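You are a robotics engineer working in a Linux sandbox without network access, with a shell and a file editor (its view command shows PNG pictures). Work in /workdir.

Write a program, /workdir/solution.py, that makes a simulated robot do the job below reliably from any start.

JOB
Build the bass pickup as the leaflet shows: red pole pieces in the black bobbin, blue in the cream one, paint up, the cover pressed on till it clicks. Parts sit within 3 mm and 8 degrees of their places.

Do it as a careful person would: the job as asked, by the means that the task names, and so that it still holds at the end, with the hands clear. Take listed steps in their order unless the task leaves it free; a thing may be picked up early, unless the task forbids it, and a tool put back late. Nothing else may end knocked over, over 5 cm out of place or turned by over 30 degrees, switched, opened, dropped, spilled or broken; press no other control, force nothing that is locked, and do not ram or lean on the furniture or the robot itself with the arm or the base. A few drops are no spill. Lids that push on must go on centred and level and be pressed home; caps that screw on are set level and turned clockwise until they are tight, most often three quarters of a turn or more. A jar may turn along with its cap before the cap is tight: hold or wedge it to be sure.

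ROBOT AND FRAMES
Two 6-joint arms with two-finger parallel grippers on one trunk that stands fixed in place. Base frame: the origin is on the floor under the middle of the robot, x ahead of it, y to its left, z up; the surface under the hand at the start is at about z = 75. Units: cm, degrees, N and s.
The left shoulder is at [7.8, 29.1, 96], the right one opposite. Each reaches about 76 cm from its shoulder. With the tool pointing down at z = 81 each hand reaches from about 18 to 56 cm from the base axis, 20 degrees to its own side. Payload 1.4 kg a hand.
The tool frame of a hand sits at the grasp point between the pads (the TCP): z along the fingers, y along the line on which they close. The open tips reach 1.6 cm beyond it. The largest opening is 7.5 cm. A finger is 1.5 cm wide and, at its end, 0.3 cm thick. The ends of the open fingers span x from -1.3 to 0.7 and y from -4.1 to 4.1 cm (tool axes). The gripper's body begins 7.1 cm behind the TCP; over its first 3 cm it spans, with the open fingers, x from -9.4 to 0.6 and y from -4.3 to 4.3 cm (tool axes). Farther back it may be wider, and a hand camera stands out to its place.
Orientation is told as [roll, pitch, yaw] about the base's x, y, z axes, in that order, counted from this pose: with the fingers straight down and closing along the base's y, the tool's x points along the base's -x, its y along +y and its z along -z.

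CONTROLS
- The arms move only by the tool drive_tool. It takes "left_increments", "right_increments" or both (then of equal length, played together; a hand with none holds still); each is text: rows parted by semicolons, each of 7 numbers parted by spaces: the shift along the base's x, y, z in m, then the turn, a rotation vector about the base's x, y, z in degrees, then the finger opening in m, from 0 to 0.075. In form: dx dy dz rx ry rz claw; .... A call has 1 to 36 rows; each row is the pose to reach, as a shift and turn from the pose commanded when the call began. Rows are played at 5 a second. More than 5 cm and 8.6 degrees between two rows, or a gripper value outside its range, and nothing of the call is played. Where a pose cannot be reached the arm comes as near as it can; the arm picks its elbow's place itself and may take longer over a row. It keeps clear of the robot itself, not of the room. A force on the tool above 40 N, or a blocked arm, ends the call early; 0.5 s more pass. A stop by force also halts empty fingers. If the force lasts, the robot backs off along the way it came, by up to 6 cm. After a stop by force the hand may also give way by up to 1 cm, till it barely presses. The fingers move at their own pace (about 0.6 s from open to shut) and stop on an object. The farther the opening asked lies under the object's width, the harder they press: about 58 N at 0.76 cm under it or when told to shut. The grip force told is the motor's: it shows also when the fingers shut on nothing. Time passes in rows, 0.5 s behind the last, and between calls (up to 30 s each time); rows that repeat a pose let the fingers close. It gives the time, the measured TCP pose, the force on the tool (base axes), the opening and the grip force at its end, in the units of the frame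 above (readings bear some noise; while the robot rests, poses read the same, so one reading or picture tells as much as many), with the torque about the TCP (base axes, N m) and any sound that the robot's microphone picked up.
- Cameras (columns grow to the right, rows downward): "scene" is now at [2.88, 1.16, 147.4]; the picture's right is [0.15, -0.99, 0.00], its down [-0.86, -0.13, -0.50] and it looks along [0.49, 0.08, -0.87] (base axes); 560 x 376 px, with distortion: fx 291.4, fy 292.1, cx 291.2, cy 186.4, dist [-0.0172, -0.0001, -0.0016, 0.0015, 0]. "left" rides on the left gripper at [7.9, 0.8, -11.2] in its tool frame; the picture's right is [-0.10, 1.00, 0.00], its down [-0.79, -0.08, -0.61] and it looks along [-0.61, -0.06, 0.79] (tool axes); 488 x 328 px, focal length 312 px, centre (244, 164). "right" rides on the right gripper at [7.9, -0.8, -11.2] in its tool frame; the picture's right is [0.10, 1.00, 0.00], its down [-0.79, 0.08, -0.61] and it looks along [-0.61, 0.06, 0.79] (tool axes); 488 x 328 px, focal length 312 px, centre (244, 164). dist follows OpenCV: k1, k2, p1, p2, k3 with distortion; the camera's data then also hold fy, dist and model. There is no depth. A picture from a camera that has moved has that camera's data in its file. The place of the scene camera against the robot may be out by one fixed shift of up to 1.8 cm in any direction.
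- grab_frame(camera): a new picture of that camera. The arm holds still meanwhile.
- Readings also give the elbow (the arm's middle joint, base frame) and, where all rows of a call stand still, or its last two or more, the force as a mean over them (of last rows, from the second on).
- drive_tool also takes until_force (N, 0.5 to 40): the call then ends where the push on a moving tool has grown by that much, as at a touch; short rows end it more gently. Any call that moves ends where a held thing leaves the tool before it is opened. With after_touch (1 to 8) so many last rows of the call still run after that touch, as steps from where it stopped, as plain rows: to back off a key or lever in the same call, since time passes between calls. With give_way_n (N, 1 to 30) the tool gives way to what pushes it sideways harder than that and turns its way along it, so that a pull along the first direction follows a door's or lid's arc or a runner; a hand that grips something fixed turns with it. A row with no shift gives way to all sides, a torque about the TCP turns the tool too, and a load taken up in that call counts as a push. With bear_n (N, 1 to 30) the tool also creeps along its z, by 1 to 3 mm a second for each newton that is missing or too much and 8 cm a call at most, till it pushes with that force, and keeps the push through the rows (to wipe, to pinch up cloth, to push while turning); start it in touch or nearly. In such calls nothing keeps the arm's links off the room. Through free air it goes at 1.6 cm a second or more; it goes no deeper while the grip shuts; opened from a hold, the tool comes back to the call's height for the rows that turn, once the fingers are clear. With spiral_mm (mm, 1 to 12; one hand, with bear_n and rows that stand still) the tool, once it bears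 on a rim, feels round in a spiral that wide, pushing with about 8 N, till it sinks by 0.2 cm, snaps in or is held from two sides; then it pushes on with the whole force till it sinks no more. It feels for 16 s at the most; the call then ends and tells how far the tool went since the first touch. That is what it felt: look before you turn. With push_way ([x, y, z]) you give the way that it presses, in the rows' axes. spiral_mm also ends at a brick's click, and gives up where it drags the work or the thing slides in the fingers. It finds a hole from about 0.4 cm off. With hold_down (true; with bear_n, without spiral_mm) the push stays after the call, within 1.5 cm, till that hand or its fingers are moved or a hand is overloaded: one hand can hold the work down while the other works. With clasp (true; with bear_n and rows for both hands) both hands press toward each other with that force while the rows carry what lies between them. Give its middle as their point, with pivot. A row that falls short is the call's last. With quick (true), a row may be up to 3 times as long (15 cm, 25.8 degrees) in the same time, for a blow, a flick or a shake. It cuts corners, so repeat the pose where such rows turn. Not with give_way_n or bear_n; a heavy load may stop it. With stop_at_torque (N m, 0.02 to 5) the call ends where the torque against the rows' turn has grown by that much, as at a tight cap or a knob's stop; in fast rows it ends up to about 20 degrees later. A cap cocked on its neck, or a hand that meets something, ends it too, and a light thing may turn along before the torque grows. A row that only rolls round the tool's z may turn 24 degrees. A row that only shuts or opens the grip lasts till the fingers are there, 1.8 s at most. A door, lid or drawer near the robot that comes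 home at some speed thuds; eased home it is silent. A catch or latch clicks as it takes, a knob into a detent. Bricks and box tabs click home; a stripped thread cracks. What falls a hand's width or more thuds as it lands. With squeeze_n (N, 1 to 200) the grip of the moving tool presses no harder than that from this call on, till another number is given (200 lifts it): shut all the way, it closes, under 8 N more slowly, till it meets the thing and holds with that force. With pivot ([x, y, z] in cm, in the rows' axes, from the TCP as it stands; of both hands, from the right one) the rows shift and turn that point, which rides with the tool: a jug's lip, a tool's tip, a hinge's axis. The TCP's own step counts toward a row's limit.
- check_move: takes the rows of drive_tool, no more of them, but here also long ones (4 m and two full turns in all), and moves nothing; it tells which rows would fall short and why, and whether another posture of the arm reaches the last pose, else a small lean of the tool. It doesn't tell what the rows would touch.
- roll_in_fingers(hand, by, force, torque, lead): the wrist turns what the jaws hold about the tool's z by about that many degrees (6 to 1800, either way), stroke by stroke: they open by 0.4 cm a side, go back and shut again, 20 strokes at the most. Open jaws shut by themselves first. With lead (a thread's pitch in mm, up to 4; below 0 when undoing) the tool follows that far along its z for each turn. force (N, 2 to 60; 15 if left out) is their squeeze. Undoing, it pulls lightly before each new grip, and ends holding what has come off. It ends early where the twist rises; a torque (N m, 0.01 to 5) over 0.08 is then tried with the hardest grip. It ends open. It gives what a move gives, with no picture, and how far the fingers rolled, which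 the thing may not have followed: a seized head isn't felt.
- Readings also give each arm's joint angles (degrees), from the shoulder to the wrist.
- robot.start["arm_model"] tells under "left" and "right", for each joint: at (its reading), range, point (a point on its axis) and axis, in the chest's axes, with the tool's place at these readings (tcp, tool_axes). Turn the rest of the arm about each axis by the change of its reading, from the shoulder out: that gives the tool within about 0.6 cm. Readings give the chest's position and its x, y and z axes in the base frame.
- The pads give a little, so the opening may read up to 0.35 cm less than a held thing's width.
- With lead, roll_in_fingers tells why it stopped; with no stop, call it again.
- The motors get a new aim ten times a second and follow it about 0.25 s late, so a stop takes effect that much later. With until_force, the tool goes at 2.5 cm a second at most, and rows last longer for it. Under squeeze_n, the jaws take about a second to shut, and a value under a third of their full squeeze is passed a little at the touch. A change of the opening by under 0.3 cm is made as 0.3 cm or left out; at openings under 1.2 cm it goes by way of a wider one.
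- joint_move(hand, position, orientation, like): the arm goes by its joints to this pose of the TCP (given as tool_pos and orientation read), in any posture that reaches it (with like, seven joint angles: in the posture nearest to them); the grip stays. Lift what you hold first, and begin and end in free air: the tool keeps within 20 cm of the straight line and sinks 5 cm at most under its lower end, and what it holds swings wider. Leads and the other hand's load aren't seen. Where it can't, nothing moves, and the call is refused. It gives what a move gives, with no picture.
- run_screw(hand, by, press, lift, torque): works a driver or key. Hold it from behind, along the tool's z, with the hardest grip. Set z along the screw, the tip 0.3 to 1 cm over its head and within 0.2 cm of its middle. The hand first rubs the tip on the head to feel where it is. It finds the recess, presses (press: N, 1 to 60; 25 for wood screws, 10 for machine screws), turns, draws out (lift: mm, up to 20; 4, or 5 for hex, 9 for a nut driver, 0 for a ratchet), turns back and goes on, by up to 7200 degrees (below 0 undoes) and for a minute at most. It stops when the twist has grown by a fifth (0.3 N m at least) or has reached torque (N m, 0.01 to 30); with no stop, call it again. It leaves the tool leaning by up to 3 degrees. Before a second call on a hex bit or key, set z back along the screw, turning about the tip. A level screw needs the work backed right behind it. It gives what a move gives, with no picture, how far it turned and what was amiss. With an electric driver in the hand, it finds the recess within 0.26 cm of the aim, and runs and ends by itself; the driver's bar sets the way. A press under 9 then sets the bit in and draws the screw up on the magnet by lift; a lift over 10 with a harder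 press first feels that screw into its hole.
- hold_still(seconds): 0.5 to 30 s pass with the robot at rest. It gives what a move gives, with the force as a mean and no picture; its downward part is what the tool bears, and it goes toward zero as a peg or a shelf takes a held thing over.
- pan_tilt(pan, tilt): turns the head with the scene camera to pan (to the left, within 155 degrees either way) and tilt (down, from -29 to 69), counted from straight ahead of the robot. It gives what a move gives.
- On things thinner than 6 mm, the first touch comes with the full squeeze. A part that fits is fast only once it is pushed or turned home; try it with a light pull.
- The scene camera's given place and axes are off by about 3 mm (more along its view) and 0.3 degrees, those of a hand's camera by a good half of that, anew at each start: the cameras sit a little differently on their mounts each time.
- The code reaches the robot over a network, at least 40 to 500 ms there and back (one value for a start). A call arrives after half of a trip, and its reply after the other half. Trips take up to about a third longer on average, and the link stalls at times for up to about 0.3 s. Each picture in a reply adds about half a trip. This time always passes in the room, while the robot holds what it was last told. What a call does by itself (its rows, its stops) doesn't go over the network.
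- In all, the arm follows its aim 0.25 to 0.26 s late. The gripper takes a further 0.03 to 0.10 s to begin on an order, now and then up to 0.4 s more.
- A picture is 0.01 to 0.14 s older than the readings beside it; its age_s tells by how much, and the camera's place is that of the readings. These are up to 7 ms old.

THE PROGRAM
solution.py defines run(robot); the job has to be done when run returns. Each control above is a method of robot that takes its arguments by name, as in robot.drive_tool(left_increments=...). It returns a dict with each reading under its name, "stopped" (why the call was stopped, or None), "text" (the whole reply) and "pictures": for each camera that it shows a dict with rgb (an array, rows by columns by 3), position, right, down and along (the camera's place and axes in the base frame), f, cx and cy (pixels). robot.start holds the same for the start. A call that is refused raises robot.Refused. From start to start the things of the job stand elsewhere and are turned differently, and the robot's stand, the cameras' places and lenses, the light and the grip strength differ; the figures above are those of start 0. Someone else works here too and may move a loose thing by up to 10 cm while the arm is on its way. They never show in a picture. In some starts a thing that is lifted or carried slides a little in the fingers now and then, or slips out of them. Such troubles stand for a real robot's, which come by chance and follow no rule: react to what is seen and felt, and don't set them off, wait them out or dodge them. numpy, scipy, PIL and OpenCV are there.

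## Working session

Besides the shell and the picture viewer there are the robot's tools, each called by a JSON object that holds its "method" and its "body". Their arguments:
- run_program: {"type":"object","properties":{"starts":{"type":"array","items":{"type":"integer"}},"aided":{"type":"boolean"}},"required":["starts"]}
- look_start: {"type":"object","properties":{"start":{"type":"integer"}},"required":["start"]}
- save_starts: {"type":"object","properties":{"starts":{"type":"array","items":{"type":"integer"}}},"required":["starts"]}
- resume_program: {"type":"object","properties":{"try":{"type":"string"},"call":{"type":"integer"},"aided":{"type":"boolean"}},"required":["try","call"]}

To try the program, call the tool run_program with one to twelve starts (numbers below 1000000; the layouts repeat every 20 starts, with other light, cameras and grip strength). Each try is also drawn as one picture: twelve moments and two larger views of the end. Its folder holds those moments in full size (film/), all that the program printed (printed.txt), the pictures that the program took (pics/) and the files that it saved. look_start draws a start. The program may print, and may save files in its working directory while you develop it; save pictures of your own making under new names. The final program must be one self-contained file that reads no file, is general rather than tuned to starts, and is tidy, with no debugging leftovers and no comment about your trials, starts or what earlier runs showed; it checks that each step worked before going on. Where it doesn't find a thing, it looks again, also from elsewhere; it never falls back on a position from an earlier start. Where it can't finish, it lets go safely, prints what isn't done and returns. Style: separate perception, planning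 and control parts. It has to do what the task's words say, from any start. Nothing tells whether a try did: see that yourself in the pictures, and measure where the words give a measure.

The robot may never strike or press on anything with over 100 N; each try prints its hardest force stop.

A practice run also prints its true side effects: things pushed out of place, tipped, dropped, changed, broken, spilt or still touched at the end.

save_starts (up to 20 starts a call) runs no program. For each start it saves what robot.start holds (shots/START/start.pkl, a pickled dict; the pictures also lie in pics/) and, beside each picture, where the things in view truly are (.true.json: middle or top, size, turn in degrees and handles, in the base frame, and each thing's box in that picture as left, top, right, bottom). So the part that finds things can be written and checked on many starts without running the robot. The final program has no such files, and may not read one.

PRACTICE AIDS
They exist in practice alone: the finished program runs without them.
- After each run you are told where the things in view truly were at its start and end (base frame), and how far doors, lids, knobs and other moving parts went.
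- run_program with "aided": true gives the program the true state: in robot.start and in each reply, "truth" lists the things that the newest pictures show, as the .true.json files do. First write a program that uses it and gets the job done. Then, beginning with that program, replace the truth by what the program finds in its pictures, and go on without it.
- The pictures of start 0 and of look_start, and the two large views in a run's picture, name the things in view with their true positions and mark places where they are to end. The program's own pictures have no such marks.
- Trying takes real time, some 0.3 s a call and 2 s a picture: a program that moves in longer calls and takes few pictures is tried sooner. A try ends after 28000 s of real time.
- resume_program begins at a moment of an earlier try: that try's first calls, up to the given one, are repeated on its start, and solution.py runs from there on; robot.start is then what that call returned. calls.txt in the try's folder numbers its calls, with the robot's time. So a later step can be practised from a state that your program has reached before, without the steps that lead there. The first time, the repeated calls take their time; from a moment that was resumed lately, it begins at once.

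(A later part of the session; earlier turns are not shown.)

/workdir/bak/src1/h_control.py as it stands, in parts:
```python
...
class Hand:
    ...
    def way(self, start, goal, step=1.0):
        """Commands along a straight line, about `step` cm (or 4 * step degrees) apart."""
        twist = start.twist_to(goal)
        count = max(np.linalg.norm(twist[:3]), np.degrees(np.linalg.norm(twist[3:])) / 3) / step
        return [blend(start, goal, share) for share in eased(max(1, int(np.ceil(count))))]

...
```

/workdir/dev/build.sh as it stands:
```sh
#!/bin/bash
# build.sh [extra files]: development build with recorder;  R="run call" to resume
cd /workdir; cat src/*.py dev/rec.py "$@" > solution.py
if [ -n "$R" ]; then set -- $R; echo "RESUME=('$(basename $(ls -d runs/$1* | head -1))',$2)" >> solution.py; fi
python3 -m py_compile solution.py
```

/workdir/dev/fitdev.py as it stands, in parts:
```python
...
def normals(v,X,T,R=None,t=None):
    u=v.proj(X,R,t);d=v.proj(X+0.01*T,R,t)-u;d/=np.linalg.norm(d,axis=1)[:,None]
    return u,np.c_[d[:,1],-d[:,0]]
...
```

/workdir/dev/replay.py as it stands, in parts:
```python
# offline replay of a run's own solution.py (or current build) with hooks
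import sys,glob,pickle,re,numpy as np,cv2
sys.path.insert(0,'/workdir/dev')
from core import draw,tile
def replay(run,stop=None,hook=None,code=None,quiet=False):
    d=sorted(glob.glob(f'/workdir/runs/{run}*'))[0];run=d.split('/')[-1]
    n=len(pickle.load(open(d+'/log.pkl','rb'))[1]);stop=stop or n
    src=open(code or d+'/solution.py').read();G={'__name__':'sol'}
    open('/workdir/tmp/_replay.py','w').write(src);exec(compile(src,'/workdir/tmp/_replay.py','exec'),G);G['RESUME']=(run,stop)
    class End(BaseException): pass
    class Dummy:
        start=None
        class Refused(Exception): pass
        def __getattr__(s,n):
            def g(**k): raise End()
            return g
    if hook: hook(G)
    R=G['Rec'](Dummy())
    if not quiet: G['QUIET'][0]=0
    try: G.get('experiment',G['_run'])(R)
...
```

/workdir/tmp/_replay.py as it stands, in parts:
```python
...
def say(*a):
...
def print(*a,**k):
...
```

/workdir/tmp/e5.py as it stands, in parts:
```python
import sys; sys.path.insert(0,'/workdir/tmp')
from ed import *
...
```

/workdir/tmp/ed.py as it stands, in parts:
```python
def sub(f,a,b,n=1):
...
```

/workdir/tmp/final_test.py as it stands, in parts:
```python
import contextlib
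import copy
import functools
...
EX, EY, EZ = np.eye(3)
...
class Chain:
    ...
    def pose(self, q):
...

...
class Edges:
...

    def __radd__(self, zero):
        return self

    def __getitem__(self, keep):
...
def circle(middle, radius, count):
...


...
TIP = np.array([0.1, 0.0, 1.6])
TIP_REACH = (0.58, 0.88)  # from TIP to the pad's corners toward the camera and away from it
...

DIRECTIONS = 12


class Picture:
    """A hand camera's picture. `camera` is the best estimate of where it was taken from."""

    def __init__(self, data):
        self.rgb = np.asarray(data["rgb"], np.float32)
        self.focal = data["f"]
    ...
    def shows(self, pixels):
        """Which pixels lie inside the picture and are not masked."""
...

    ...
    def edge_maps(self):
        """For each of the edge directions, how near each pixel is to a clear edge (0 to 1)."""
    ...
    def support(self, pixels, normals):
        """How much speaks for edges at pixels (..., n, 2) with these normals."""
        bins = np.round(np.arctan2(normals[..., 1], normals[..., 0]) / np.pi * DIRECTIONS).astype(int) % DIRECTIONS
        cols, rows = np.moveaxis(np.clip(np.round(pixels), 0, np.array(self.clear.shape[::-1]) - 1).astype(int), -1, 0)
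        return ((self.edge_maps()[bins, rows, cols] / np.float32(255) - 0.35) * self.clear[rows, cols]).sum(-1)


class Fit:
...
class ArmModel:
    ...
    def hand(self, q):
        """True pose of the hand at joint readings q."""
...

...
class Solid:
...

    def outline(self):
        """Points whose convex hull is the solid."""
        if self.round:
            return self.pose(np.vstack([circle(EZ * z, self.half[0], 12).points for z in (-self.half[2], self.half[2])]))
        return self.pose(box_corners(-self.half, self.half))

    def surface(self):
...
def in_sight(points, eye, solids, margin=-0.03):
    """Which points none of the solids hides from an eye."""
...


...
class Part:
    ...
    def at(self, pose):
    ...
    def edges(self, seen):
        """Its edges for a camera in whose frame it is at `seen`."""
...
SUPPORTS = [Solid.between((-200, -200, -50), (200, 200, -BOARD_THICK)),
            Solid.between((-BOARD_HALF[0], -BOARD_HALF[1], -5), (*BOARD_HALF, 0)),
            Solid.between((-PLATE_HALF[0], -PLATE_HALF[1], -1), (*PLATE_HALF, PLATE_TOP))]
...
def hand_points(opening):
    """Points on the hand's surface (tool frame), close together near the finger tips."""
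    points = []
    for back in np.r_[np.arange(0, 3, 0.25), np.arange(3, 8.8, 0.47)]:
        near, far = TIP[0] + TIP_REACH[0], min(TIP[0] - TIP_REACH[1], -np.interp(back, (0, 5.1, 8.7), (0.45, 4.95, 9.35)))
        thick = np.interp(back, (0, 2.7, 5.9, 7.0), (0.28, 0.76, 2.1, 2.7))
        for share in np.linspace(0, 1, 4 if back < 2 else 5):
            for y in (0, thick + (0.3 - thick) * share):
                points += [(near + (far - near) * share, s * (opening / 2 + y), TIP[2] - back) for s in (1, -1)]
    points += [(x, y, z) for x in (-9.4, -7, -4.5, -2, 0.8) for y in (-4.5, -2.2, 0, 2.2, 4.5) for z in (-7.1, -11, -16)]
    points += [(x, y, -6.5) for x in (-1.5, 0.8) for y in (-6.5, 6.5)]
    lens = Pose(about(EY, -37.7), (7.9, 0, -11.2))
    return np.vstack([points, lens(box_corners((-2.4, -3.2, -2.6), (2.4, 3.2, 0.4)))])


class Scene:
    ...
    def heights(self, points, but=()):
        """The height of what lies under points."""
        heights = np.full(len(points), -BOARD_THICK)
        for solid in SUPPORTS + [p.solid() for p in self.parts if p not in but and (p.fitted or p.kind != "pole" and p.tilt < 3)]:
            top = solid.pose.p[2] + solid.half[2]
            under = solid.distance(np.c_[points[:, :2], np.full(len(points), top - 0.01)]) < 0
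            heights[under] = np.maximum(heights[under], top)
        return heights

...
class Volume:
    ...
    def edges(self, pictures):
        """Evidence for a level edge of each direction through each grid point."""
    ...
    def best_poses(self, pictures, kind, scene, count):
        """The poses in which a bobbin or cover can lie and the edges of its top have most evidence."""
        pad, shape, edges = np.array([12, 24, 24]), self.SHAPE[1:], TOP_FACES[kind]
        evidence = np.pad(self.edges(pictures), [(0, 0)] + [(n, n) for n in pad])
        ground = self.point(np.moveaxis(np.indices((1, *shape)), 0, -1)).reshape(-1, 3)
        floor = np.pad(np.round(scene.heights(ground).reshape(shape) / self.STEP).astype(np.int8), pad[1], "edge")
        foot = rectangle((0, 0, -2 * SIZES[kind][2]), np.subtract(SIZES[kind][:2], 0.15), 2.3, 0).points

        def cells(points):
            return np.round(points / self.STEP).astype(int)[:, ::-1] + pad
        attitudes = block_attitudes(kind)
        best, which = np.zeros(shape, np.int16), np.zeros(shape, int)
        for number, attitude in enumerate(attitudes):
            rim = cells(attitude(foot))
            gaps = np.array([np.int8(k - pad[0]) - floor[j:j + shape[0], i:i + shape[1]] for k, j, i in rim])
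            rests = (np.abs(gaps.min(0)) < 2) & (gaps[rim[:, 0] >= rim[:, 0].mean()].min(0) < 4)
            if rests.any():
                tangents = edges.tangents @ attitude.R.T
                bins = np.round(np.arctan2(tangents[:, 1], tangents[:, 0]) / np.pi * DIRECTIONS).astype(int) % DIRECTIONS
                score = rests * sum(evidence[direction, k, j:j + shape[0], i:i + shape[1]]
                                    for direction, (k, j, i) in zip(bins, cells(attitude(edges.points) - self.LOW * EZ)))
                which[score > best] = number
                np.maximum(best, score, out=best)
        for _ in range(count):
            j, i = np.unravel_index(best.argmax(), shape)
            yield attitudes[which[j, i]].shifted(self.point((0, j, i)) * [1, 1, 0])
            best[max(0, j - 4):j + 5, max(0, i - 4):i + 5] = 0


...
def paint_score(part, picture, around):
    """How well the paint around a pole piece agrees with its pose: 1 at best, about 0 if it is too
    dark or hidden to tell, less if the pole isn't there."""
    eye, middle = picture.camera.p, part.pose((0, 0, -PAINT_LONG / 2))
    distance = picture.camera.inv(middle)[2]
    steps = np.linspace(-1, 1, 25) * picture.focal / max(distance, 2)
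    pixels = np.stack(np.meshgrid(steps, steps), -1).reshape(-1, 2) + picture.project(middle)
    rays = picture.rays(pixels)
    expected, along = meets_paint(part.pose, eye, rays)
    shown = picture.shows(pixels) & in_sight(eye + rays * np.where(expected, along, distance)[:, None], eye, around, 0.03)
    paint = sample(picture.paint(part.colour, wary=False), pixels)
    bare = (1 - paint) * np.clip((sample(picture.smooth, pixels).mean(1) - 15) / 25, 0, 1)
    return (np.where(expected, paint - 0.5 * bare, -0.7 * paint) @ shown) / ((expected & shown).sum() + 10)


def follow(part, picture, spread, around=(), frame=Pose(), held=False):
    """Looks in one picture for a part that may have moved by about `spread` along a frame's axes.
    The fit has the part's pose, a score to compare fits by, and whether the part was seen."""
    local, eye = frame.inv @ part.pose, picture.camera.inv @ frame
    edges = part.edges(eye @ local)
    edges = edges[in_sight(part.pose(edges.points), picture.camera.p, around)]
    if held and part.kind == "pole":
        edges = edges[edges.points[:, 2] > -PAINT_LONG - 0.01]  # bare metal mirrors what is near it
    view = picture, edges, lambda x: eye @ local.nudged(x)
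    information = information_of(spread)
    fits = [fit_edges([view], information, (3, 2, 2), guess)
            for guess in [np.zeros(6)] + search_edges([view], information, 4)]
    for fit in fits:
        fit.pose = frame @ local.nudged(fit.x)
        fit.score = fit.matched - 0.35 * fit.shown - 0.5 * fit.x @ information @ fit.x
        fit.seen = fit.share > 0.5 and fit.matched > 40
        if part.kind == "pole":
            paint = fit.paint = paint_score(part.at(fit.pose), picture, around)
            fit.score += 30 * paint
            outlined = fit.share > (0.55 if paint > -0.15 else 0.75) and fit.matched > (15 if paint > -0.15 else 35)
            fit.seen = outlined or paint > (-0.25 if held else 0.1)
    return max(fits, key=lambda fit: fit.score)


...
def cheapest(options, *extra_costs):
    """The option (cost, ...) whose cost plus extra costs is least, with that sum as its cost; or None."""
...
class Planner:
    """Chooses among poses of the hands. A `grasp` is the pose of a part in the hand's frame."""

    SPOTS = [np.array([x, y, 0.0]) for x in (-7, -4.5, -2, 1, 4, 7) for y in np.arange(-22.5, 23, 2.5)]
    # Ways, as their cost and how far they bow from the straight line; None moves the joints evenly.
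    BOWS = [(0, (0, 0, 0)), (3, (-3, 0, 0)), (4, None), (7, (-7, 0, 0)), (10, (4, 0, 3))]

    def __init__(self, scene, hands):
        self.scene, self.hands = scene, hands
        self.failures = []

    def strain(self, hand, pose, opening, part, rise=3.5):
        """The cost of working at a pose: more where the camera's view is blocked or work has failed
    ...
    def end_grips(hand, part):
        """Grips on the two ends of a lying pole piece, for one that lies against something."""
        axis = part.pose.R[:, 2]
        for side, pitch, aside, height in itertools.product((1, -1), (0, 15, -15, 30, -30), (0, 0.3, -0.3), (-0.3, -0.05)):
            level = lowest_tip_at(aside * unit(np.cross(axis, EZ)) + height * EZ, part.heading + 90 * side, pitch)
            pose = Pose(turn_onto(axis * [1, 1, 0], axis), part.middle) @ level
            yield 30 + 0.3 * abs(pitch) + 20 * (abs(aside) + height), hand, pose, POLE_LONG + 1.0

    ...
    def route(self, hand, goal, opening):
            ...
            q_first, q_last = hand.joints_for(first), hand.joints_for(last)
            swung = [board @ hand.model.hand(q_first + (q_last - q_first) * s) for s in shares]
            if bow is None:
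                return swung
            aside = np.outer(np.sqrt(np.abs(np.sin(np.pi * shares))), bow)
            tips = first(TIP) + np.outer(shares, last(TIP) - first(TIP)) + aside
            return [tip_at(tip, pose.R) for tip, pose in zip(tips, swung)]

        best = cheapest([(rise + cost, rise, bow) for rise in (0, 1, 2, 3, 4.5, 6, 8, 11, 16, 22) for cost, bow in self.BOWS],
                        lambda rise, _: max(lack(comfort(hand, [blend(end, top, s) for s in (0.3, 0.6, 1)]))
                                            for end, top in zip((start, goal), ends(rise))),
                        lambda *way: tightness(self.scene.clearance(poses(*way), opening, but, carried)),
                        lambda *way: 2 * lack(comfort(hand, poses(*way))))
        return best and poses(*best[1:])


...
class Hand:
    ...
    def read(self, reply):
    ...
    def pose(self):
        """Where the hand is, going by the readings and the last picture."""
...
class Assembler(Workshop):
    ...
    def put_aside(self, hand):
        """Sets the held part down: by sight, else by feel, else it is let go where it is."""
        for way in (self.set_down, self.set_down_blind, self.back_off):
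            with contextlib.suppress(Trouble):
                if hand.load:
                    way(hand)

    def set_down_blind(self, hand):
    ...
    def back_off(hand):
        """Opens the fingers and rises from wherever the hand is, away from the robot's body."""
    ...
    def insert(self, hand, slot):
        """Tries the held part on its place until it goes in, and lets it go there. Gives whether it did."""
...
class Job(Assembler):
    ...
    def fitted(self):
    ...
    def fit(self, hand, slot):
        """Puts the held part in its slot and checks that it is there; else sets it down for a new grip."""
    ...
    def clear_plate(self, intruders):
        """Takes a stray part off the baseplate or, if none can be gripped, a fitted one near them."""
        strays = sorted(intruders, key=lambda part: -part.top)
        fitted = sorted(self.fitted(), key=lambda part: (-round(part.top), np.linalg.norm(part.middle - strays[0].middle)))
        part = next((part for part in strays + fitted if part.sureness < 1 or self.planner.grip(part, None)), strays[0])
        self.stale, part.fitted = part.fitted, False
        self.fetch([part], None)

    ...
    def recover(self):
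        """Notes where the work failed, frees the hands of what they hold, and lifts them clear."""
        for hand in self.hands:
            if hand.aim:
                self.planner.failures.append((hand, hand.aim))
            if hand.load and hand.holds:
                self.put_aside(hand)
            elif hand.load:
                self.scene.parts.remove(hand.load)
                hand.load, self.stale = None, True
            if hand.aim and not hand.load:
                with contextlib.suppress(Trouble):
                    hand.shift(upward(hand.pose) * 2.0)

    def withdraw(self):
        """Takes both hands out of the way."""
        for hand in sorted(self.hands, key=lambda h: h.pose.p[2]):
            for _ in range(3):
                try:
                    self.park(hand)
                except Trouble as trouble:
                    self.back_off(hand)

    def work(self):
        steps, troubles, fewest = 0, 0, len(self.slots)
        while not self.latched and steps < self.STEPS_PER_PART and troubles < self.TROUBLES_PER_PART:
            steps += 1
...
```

```bash
cd /workdir && cat tmp/ed.py dev/rec.py && grep -n "Exception\|raise" dev/replay.py && cat tmp/log.sh tmp/end.py
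```

```text
def sub(f,a,b,n=1):
    f=f if '/' in f else __import__('glob').glob(f'/workdir/src/{f}_*.py')[0]
    s=open(f).read();assert a in s,(f,a);open(f,'w').write(s.replace(a,b,n))
def between(f,a,b,new):
    """replace from start of a up to (not including) b"""
    f=f if '/' in f else __import__('glob').glob(f'/workdir/src/{f}_*.py')[0]
    s=open(f).read();i=s.index(a);j=s.index(b,i+1) if b else len(s);open(f,'w').write(s[:i]+new+s[j:])
import pickle,time as _time,traceback as _tb
np.set_printoptions(suppress=True,linewidth=170,precision=2)
ALL=False;LOG=[];QUIET=[0];NOTES=[];SAYF=[]
def _pack(r):
    r=dict(r);r['pictures']={c:dict(p,rgb=cv2.imencode('.png',np.ascontiguousarray(p['rgb']))[1]) for c,p in (r.get('pictures') or {}).items()};return r
def _unpack(r):
    r=dict(r);r['pictures']={c:dict(p,rgb=cv2.imdecode(p['rgb'],1)) for c,p in r['pictures'].items()};return r
class Rec:
    def __init__(s,robot):
        s._r=robot;s.start=robot.start;s.Refused=robot.Refused;s.truth={};s.old=[]
        if globals().get('RESUME'):
            st,old,_=pickle.load(open(f'/workdir/runs/{RESUME[0]}/log.pkl','rb'));s.start=_unpack(st);s.old=old[:RESUME[1]]
        s._note(s.start);QUIET[0]=len(s.old);s.off={}
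        for side in SIDES: s.off[side]=[Pose(),Pose()]
    def _follow(s,k,which,r):
        for side in SIDES:
            t=k.get(side+'_increments')
            if t:
                a=np.array(t.split(';')[-1].split(),float);s.off[side][which]=s.off[side][which].nudged(np.r_[a[:3]*100,np.radians(a[3:6])])
                if 'commanded pose is now' in r['text'] or 'out of reach' in r['text']: s.off[side][which]=Pose()
    def _adjust(s,k):
        k=dict(k)
        for side in SIDES:
            t=k.get(side+'_increments')
            if t and s.off[side]:
                mine,true=s.off[side];rows=[]
                for row in t.split(';'):
                    a=np.array(row.split(),float);w=true.twist_to(mine.nudged(np.r_[a[:3]*100,np.radians(a[3:6])]))
                    rows.append(' '.join('%.6f'%v for v in (*w[:3]/100,*np.degrees(w[3:]),a[6])))
                k[side+'_increments']=';'.join(rows);s.off[side]=None
        return k
    def _note(s,r):
        for t in r.get('truth') or []: s.truth[(t['name'],tuple(np.round(t['centre'])))]=t
    def __getattr__(s,n):
        f=getattr(s._r,n)
        def g(**k):
            if len(LOG)<len(s.old):
                m,kk,r=s.old[len(LOG)];LOG.append((m,kk,r))
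                assert m==n,('diverged',len(LOG),m,n)
                for key in k:
                    if key.endswith('increments'):
                        a,b=[np.array(t.split(';')[-1].split(),float) for t in (k[key],kk[key])]
                        if np.abs(a-b)[:3].max()>5e-3: print('replay differs at',len(LOG),a-b)
                if isinstance(r,tuple): raise s.Refused(r[1])
                s._follow(k,0,r);s._follow(kk,1,r)
                r=_unpack(r);s._note(r);return r
            if s.old: k=s._adjust(k)
            try: r=f(**k)
            except s.Refused as e: LOG.append((n,k,('refused',str(e))));raise
            LOG.append((n,k,_pack(r)));s._note(r);return r
        return g
def extra(r): return [l for l in r['text'].split('\n') if not l.startswith(('time','left_','right_','chest','left joints','right joints'))]
def _plain(o):
    if isinstance(o,Calibration): return dict(state=o.state.copy(),cov=o.covariance.copy(),mounts={k:a.mount.p.copy() for k,a in o.arms.items()})
    if isinstance(o,Scene): return [(p.kind,p.colour,p.pose.R.copy(),p.pose.p.copy(),p.fitted) for p in o.parts]
    if isinstance(o,Pose): return (o.R.copy(),o.p.copy())
    return o
def note(*a): NOTES.append((len(LOG),[_plain(o) for o in a]))
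def say(*a):
    if len(LOG)>=QUIET[0]:
        if not SAYF: SAYF.append(None if __name__=='sol' else open('say.txt','w',1))
        _print('[%d]'%len(LOG),*[np.round(x,2) if isinstance(x,(np.ndarray,float)) else x for x in a],file=SAYF[0])
_run=globals().get('run')
def run(robot):
    R=Rec(robot)
    try: globals().get('experiment',_run)(R)
    except Exception: _tb.print_exc(file=__import__('sys').stdout)
    finally:
        with open('log.pkl','wb') as f: pickle.dump((_pack(R.start),LOG,NOTES),f)
_print=print
def print(*a,**k):
    if a and str(a[0]).startswith('Trying'):
        say('TROUBLE',*a,[l.name for l in _tb.extract_tb(__import__('sys').exc_info()[2])][2:])
        if __name__!='sol': _print('[%d]'%len(LOG),a[0][14:])
    else: _print(*a,**k)
def tw(t): return np.round(np.r_[t[:3]*10,np.degrees(t[3:])],1)
10:    class End(BaseException): pass
13:        class Refused(Exception): pass
15:            def g(**k): raise End()
#!/bin/bash
# log.sh run [extra grep -v pattern]
grep -v "\]    ray\|\] track\|\] found\|\] trial\|\] in place\|\] press \|\] pick error\|\] lowered\|\] grasp  ${2:+\|$2}" /workdir/runs/$1*/say.txt -h | cut -c1-170
# last picture(s) of each try of a run
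import sys,glob; sys.path.insert(0,'/workdir/dev')
from core import *
ims=[]
for d in sorted(glob.glob(f'/workdir/runs/{sys.argv[1]}*')):
    st,LOG,N=rload(d.split('/')[-1]+'/../'+d.split('/')[-1]) if 0 else pickle.load(open(d+'/log.pkl','rb'))
    r=[r for n,k,r in LOG if n=='grab_frame'][-2];im=cv2.imdecode(list(r['pictures'].values())[0]['rgb'],1)[::-1,::-1,::-1][170:,110:378].copy()
    im=(255*(im/255.)**.7).astype(np.uint8);cv2.putText(im,d.split('_')[-1],(3,14),0,0.5,(0,255,255),1);ims.append(im)
tile(ims,4)
```

```bash
cd /workdir && cat > tmp/t9.py <<'EOF'
import sys; sys.path.insert(0,'/workdir/tmp')
from ed import *
sub('a','import contextlib\n','''"""Builds the bass pickup: two bobbins on the baseplate, eight pole pieces, and the cover.

The arms' readings are several millimetres off, so everything is measured with the hand cameras
against the work board, by fitting the edges of known shapes to the pictures.

    Geometry, shapes   poses, the arms' kinematics, the parts' dimensions
    Perception         edge fitting, calibration of the arms, the scene, finding the parts
    Planning           grips, places and ways; nothing in it moves the robot
    Control            moving a hand, looking, picking, inserting and pressing
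    The job            the leaflet's steps, their checks, and recovery

Lengths are in cm and forces in N.
"""

import contextlib
''')
sub('e','''            return self.pose(np.vstack([circle(EZ * z, self.half[0], 12).points for z in (-self.half[2], self.half[2])]))
''','''            return self.rings(2)
''')
sub('e','''            return self.pose(np.vstack([circle(EZ * z, self.half[0], 12).points
                                        for z in np.linspace(-1, 1, 4) * self.half[2]]))
''','''            return self.rings(4)
''')
sub('e','''    def outline(self):
''','''    def rings(self, count):
        levels = np.linspace(-1, 1, count) * self.half[2]
        return self.pose(np.vstack([circle(EZ * z, self.half[0], 12).points for z in levels]))

    def outline(self):
''')
sub('e','''        near, far = TIP[0] + TIP_REACH[0], min(TIP[0] - TIP_REACH[1], -np.interp(back, (0, 5.1, 8.7), (0.45, 4.95, 9.35)))
''','''        near = TIP[0] + TIP_REACH[0]
        far = min(TIP[0] - TIP_REACH[1], -np.interp(back, (0, 5.1, 8.7), (0.45, 4.95, 9.35)))
''')
sub('e','''    points += [(x, y, z) for x in (-9.4, -7, -4.5, -2, 0.8) for y in (-4.5, -2.2, 0, 2.2, 4.5) for z in (-7.1, -11, -16)]
''','''    points += itertools.product((-9.4, -7, -4.5, -2, 0.8), (-4.5, -2.2, 0, 2.2, 4.5), (-7.1, -11, -16))
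''')
sub('e','''        for solid in SUPPORTS + [p.solid() for p in self.parts if p not in but and (p.fitted or p.kind != "pole" and p.tilt < 3)]:
''','''        level = [p for p in self.parts if p not in but and (p.fitted or p.kind != "pole" and p.tilt < 3)]
        for solid in SUPPORTS + [p.solid() for p in level]:
''')
sub('f','''                tangents = edges.tangents @ attitude.R.T
                bins = np.round(np.arctan2(tangents[:, 1], tangents[:, 0]) / np.pi * DIRECTIONS).astype(int) % DIRECTIONS
                score = rests * sum(evidence[direction, k, j:j + shape[0], i:i + shape[1]]
                                    for direction, (k, j, i) in zip(bins, cells(attitude(edges.points) - self.LOW * EZ)))
''','''                bins, places = direction_bins(edges.tangents @ attitude.R.T), attitude(edges.points) - self.LOW * EZ
                score = rests * sum(evidence[direction, k, j:j + shape[0], i:i + shape[1]]
                                    for direction, (k, j, i) in zip(bins, cells(places)))
''')
sub('c','''        bins = np.round(np.arctan2(normals[..., 1], normals[..., 0]) / np.pi * DIRECTIONS).astype(int) % DIRECTIONS
        cols, rows = np.moveaxis(np.clip(np.round(pixels), 0, np.array(self.clear.shape[::-1]) - 1).astype(int), -1, 0)
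        return ((self.edge_maps()[bins, rows, cols] / np.float32(255) - 0.35) * self.clear[rows, cols]).sum(-1)
''','''        cols, rows = np.moveaxis(np.clip(np.round(pixels), 0, np.array(self.clear.shape[::-1]) - 1).astype(int), -1, 0)
        nearness = self.edge_maps()[direction_bins(normals), rows, cols] / np.float32(255)
        return ((nearness - 0.35) * self.clear[rows, cols]).sum(-1)
''')
sub('c','''DIRECTIONS = 12

''','''DIRECTIONS = 12


def direction_bins(vectors):
    """Which of the directions in a half turn each vector's x and y are nearest to."""
    return np.round(np.arctan2(vectors[..., 1], vectors[..., 0]) / np.pi * DIRECTIONS).astype(int) % DIRECTIONS

''')
sub('f','''    shown = picture.shows(pixels) & in_sight(eye + rays * np.where(expected, along, distance)[:, None], eye, around, 0.03)
''','''    points = eye + rays * np.where(expected, along, distance)[:, None]
    shown = picture.shows(pixels) & in_sight(points, eye, around, 0.03)
''')
sub('f','''            paint = fit.paint = paint_score(part.at(fit.pose), picture, around)
''','''            paint = paint_score(part.at(fit.pose), picture, around)
            fit.paint = paint  # DEV
''')
sub('g','''        for side, pitch, aside, height in itertools.product((1, -1), (0, 15, -15, 30, -30), (0, 0.3, -0.3), (-0.3, -0.05)):
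''','''        for side, pitch, aside, height in itertools.product((1, -1), (0, 15, -15, 30, -30),
                                                            (0, 0.3, -0.3), (-0.3, -0.05)):
''')
sub('g','''        best = cheapest([(rise + cost, rise, bow) for rise in (0, 1, 2, 3, 4.5, 6, 8, 11, 16, 22) for cost, bow in self.BOWS],
''','''        best = cheapest([(rise + cost, rise, bow) for rise in self.RISES for cost, bow in self.BOWS],
''')
sub('g','''    # Ways, as their cost''','''    RISES = (0, 1, 2, 3, 4.5, 6, 8, 11, 16, 22)
    # Ways, as their cost''')
sub('k','''        fitted = sorted(self.fitted(), key=lambda part: (-round(part.top), np.linalg.norm(part.middle - strays[0].middle)))
''','''        fitted = sorted(self.fitted(), key=lambda p: (-round(p.top), np.linalg.norm(p.middle - strays[0].middle)))
''')
sub('k','''                except Trouble as trouble:
                    say('UNSAFE', trouble)
                    self.back_off(hand)
''','''                except Exception as trouble:
                    print(f"Backing off: {trouble}.")
                    self.back_off(hand)
''')
sub('k','''            except Trouble as trouble:
                print(f"Trying again: {trouble}.")
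                troubles += 1
                self.stale |= troubles % 3 == 2
                self.recover()
''','''            except Exception as trouble:
                print(f"Trying again: {trouble}.")
                troubles += 1
                self.stale |= troubles % 3 == 2 or not isinstance(trouble, Trouble)
                self.recover()
''')
sub('j','''            with contextlib.suppress(Trouble):
                if hand.load:
                    way(hand)
''','''            with contextlib.suppress(Exception):
                if hand.load:
                    way(hand)
''')
sub('k','''            elif hand.load:
                self.scene.parts.remove(hand.load)
''','''            elif hand.load:
                self.scene.parts.remove(hand.load)
''')
sub('b','''    def __radd__(self, zero):
        return self
''','''    def __radd__(self, _):
        """Lets sum() begin with its zero."""
        return self
''')
EOF
python3 tmp/t9.py && tail -c 200 src/h_control.py | cat -A | tail -4 && python3 dev/final.py tmp/final_test.py
```

```text
te_joints(picture.camera @ self.model.read_mount.inv)$
        picture.camera = self.pose @ self.model.camera_on_hand()$
        return picture.without(self.model.fingers(self.width)).behind(self.deck)$
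unused ['run']
attrs never read set()
leftovers ['extra'] 2409 lines
```

```bash
cd /workdir && python3 - <<'EOF'
import glob
for f in sorted(glob.glob('src/*.py')):
    s=open(f).read().rstrip('\n')+'\n'
    if not f.endswith('k_job.py'): s+='\n\n'
    open(f,'w').write(s)
EOF
python3 dev/final.py tmp/final_test.py && cp -r src bak/src_c9a && dev/build.sh && python3 -m pyflakes tmp/final_test.py 2>&1 | head; python3 -m pycodestyle --max-line-length=120 tmp/final_test.py 2>&1 | head -5
```

```text
unused ['run']
attrs never read set()
leftovers ['extra'] 2411 lines
python3.13: No module named pyflakes
python3.13: No module named pycodestyle
```

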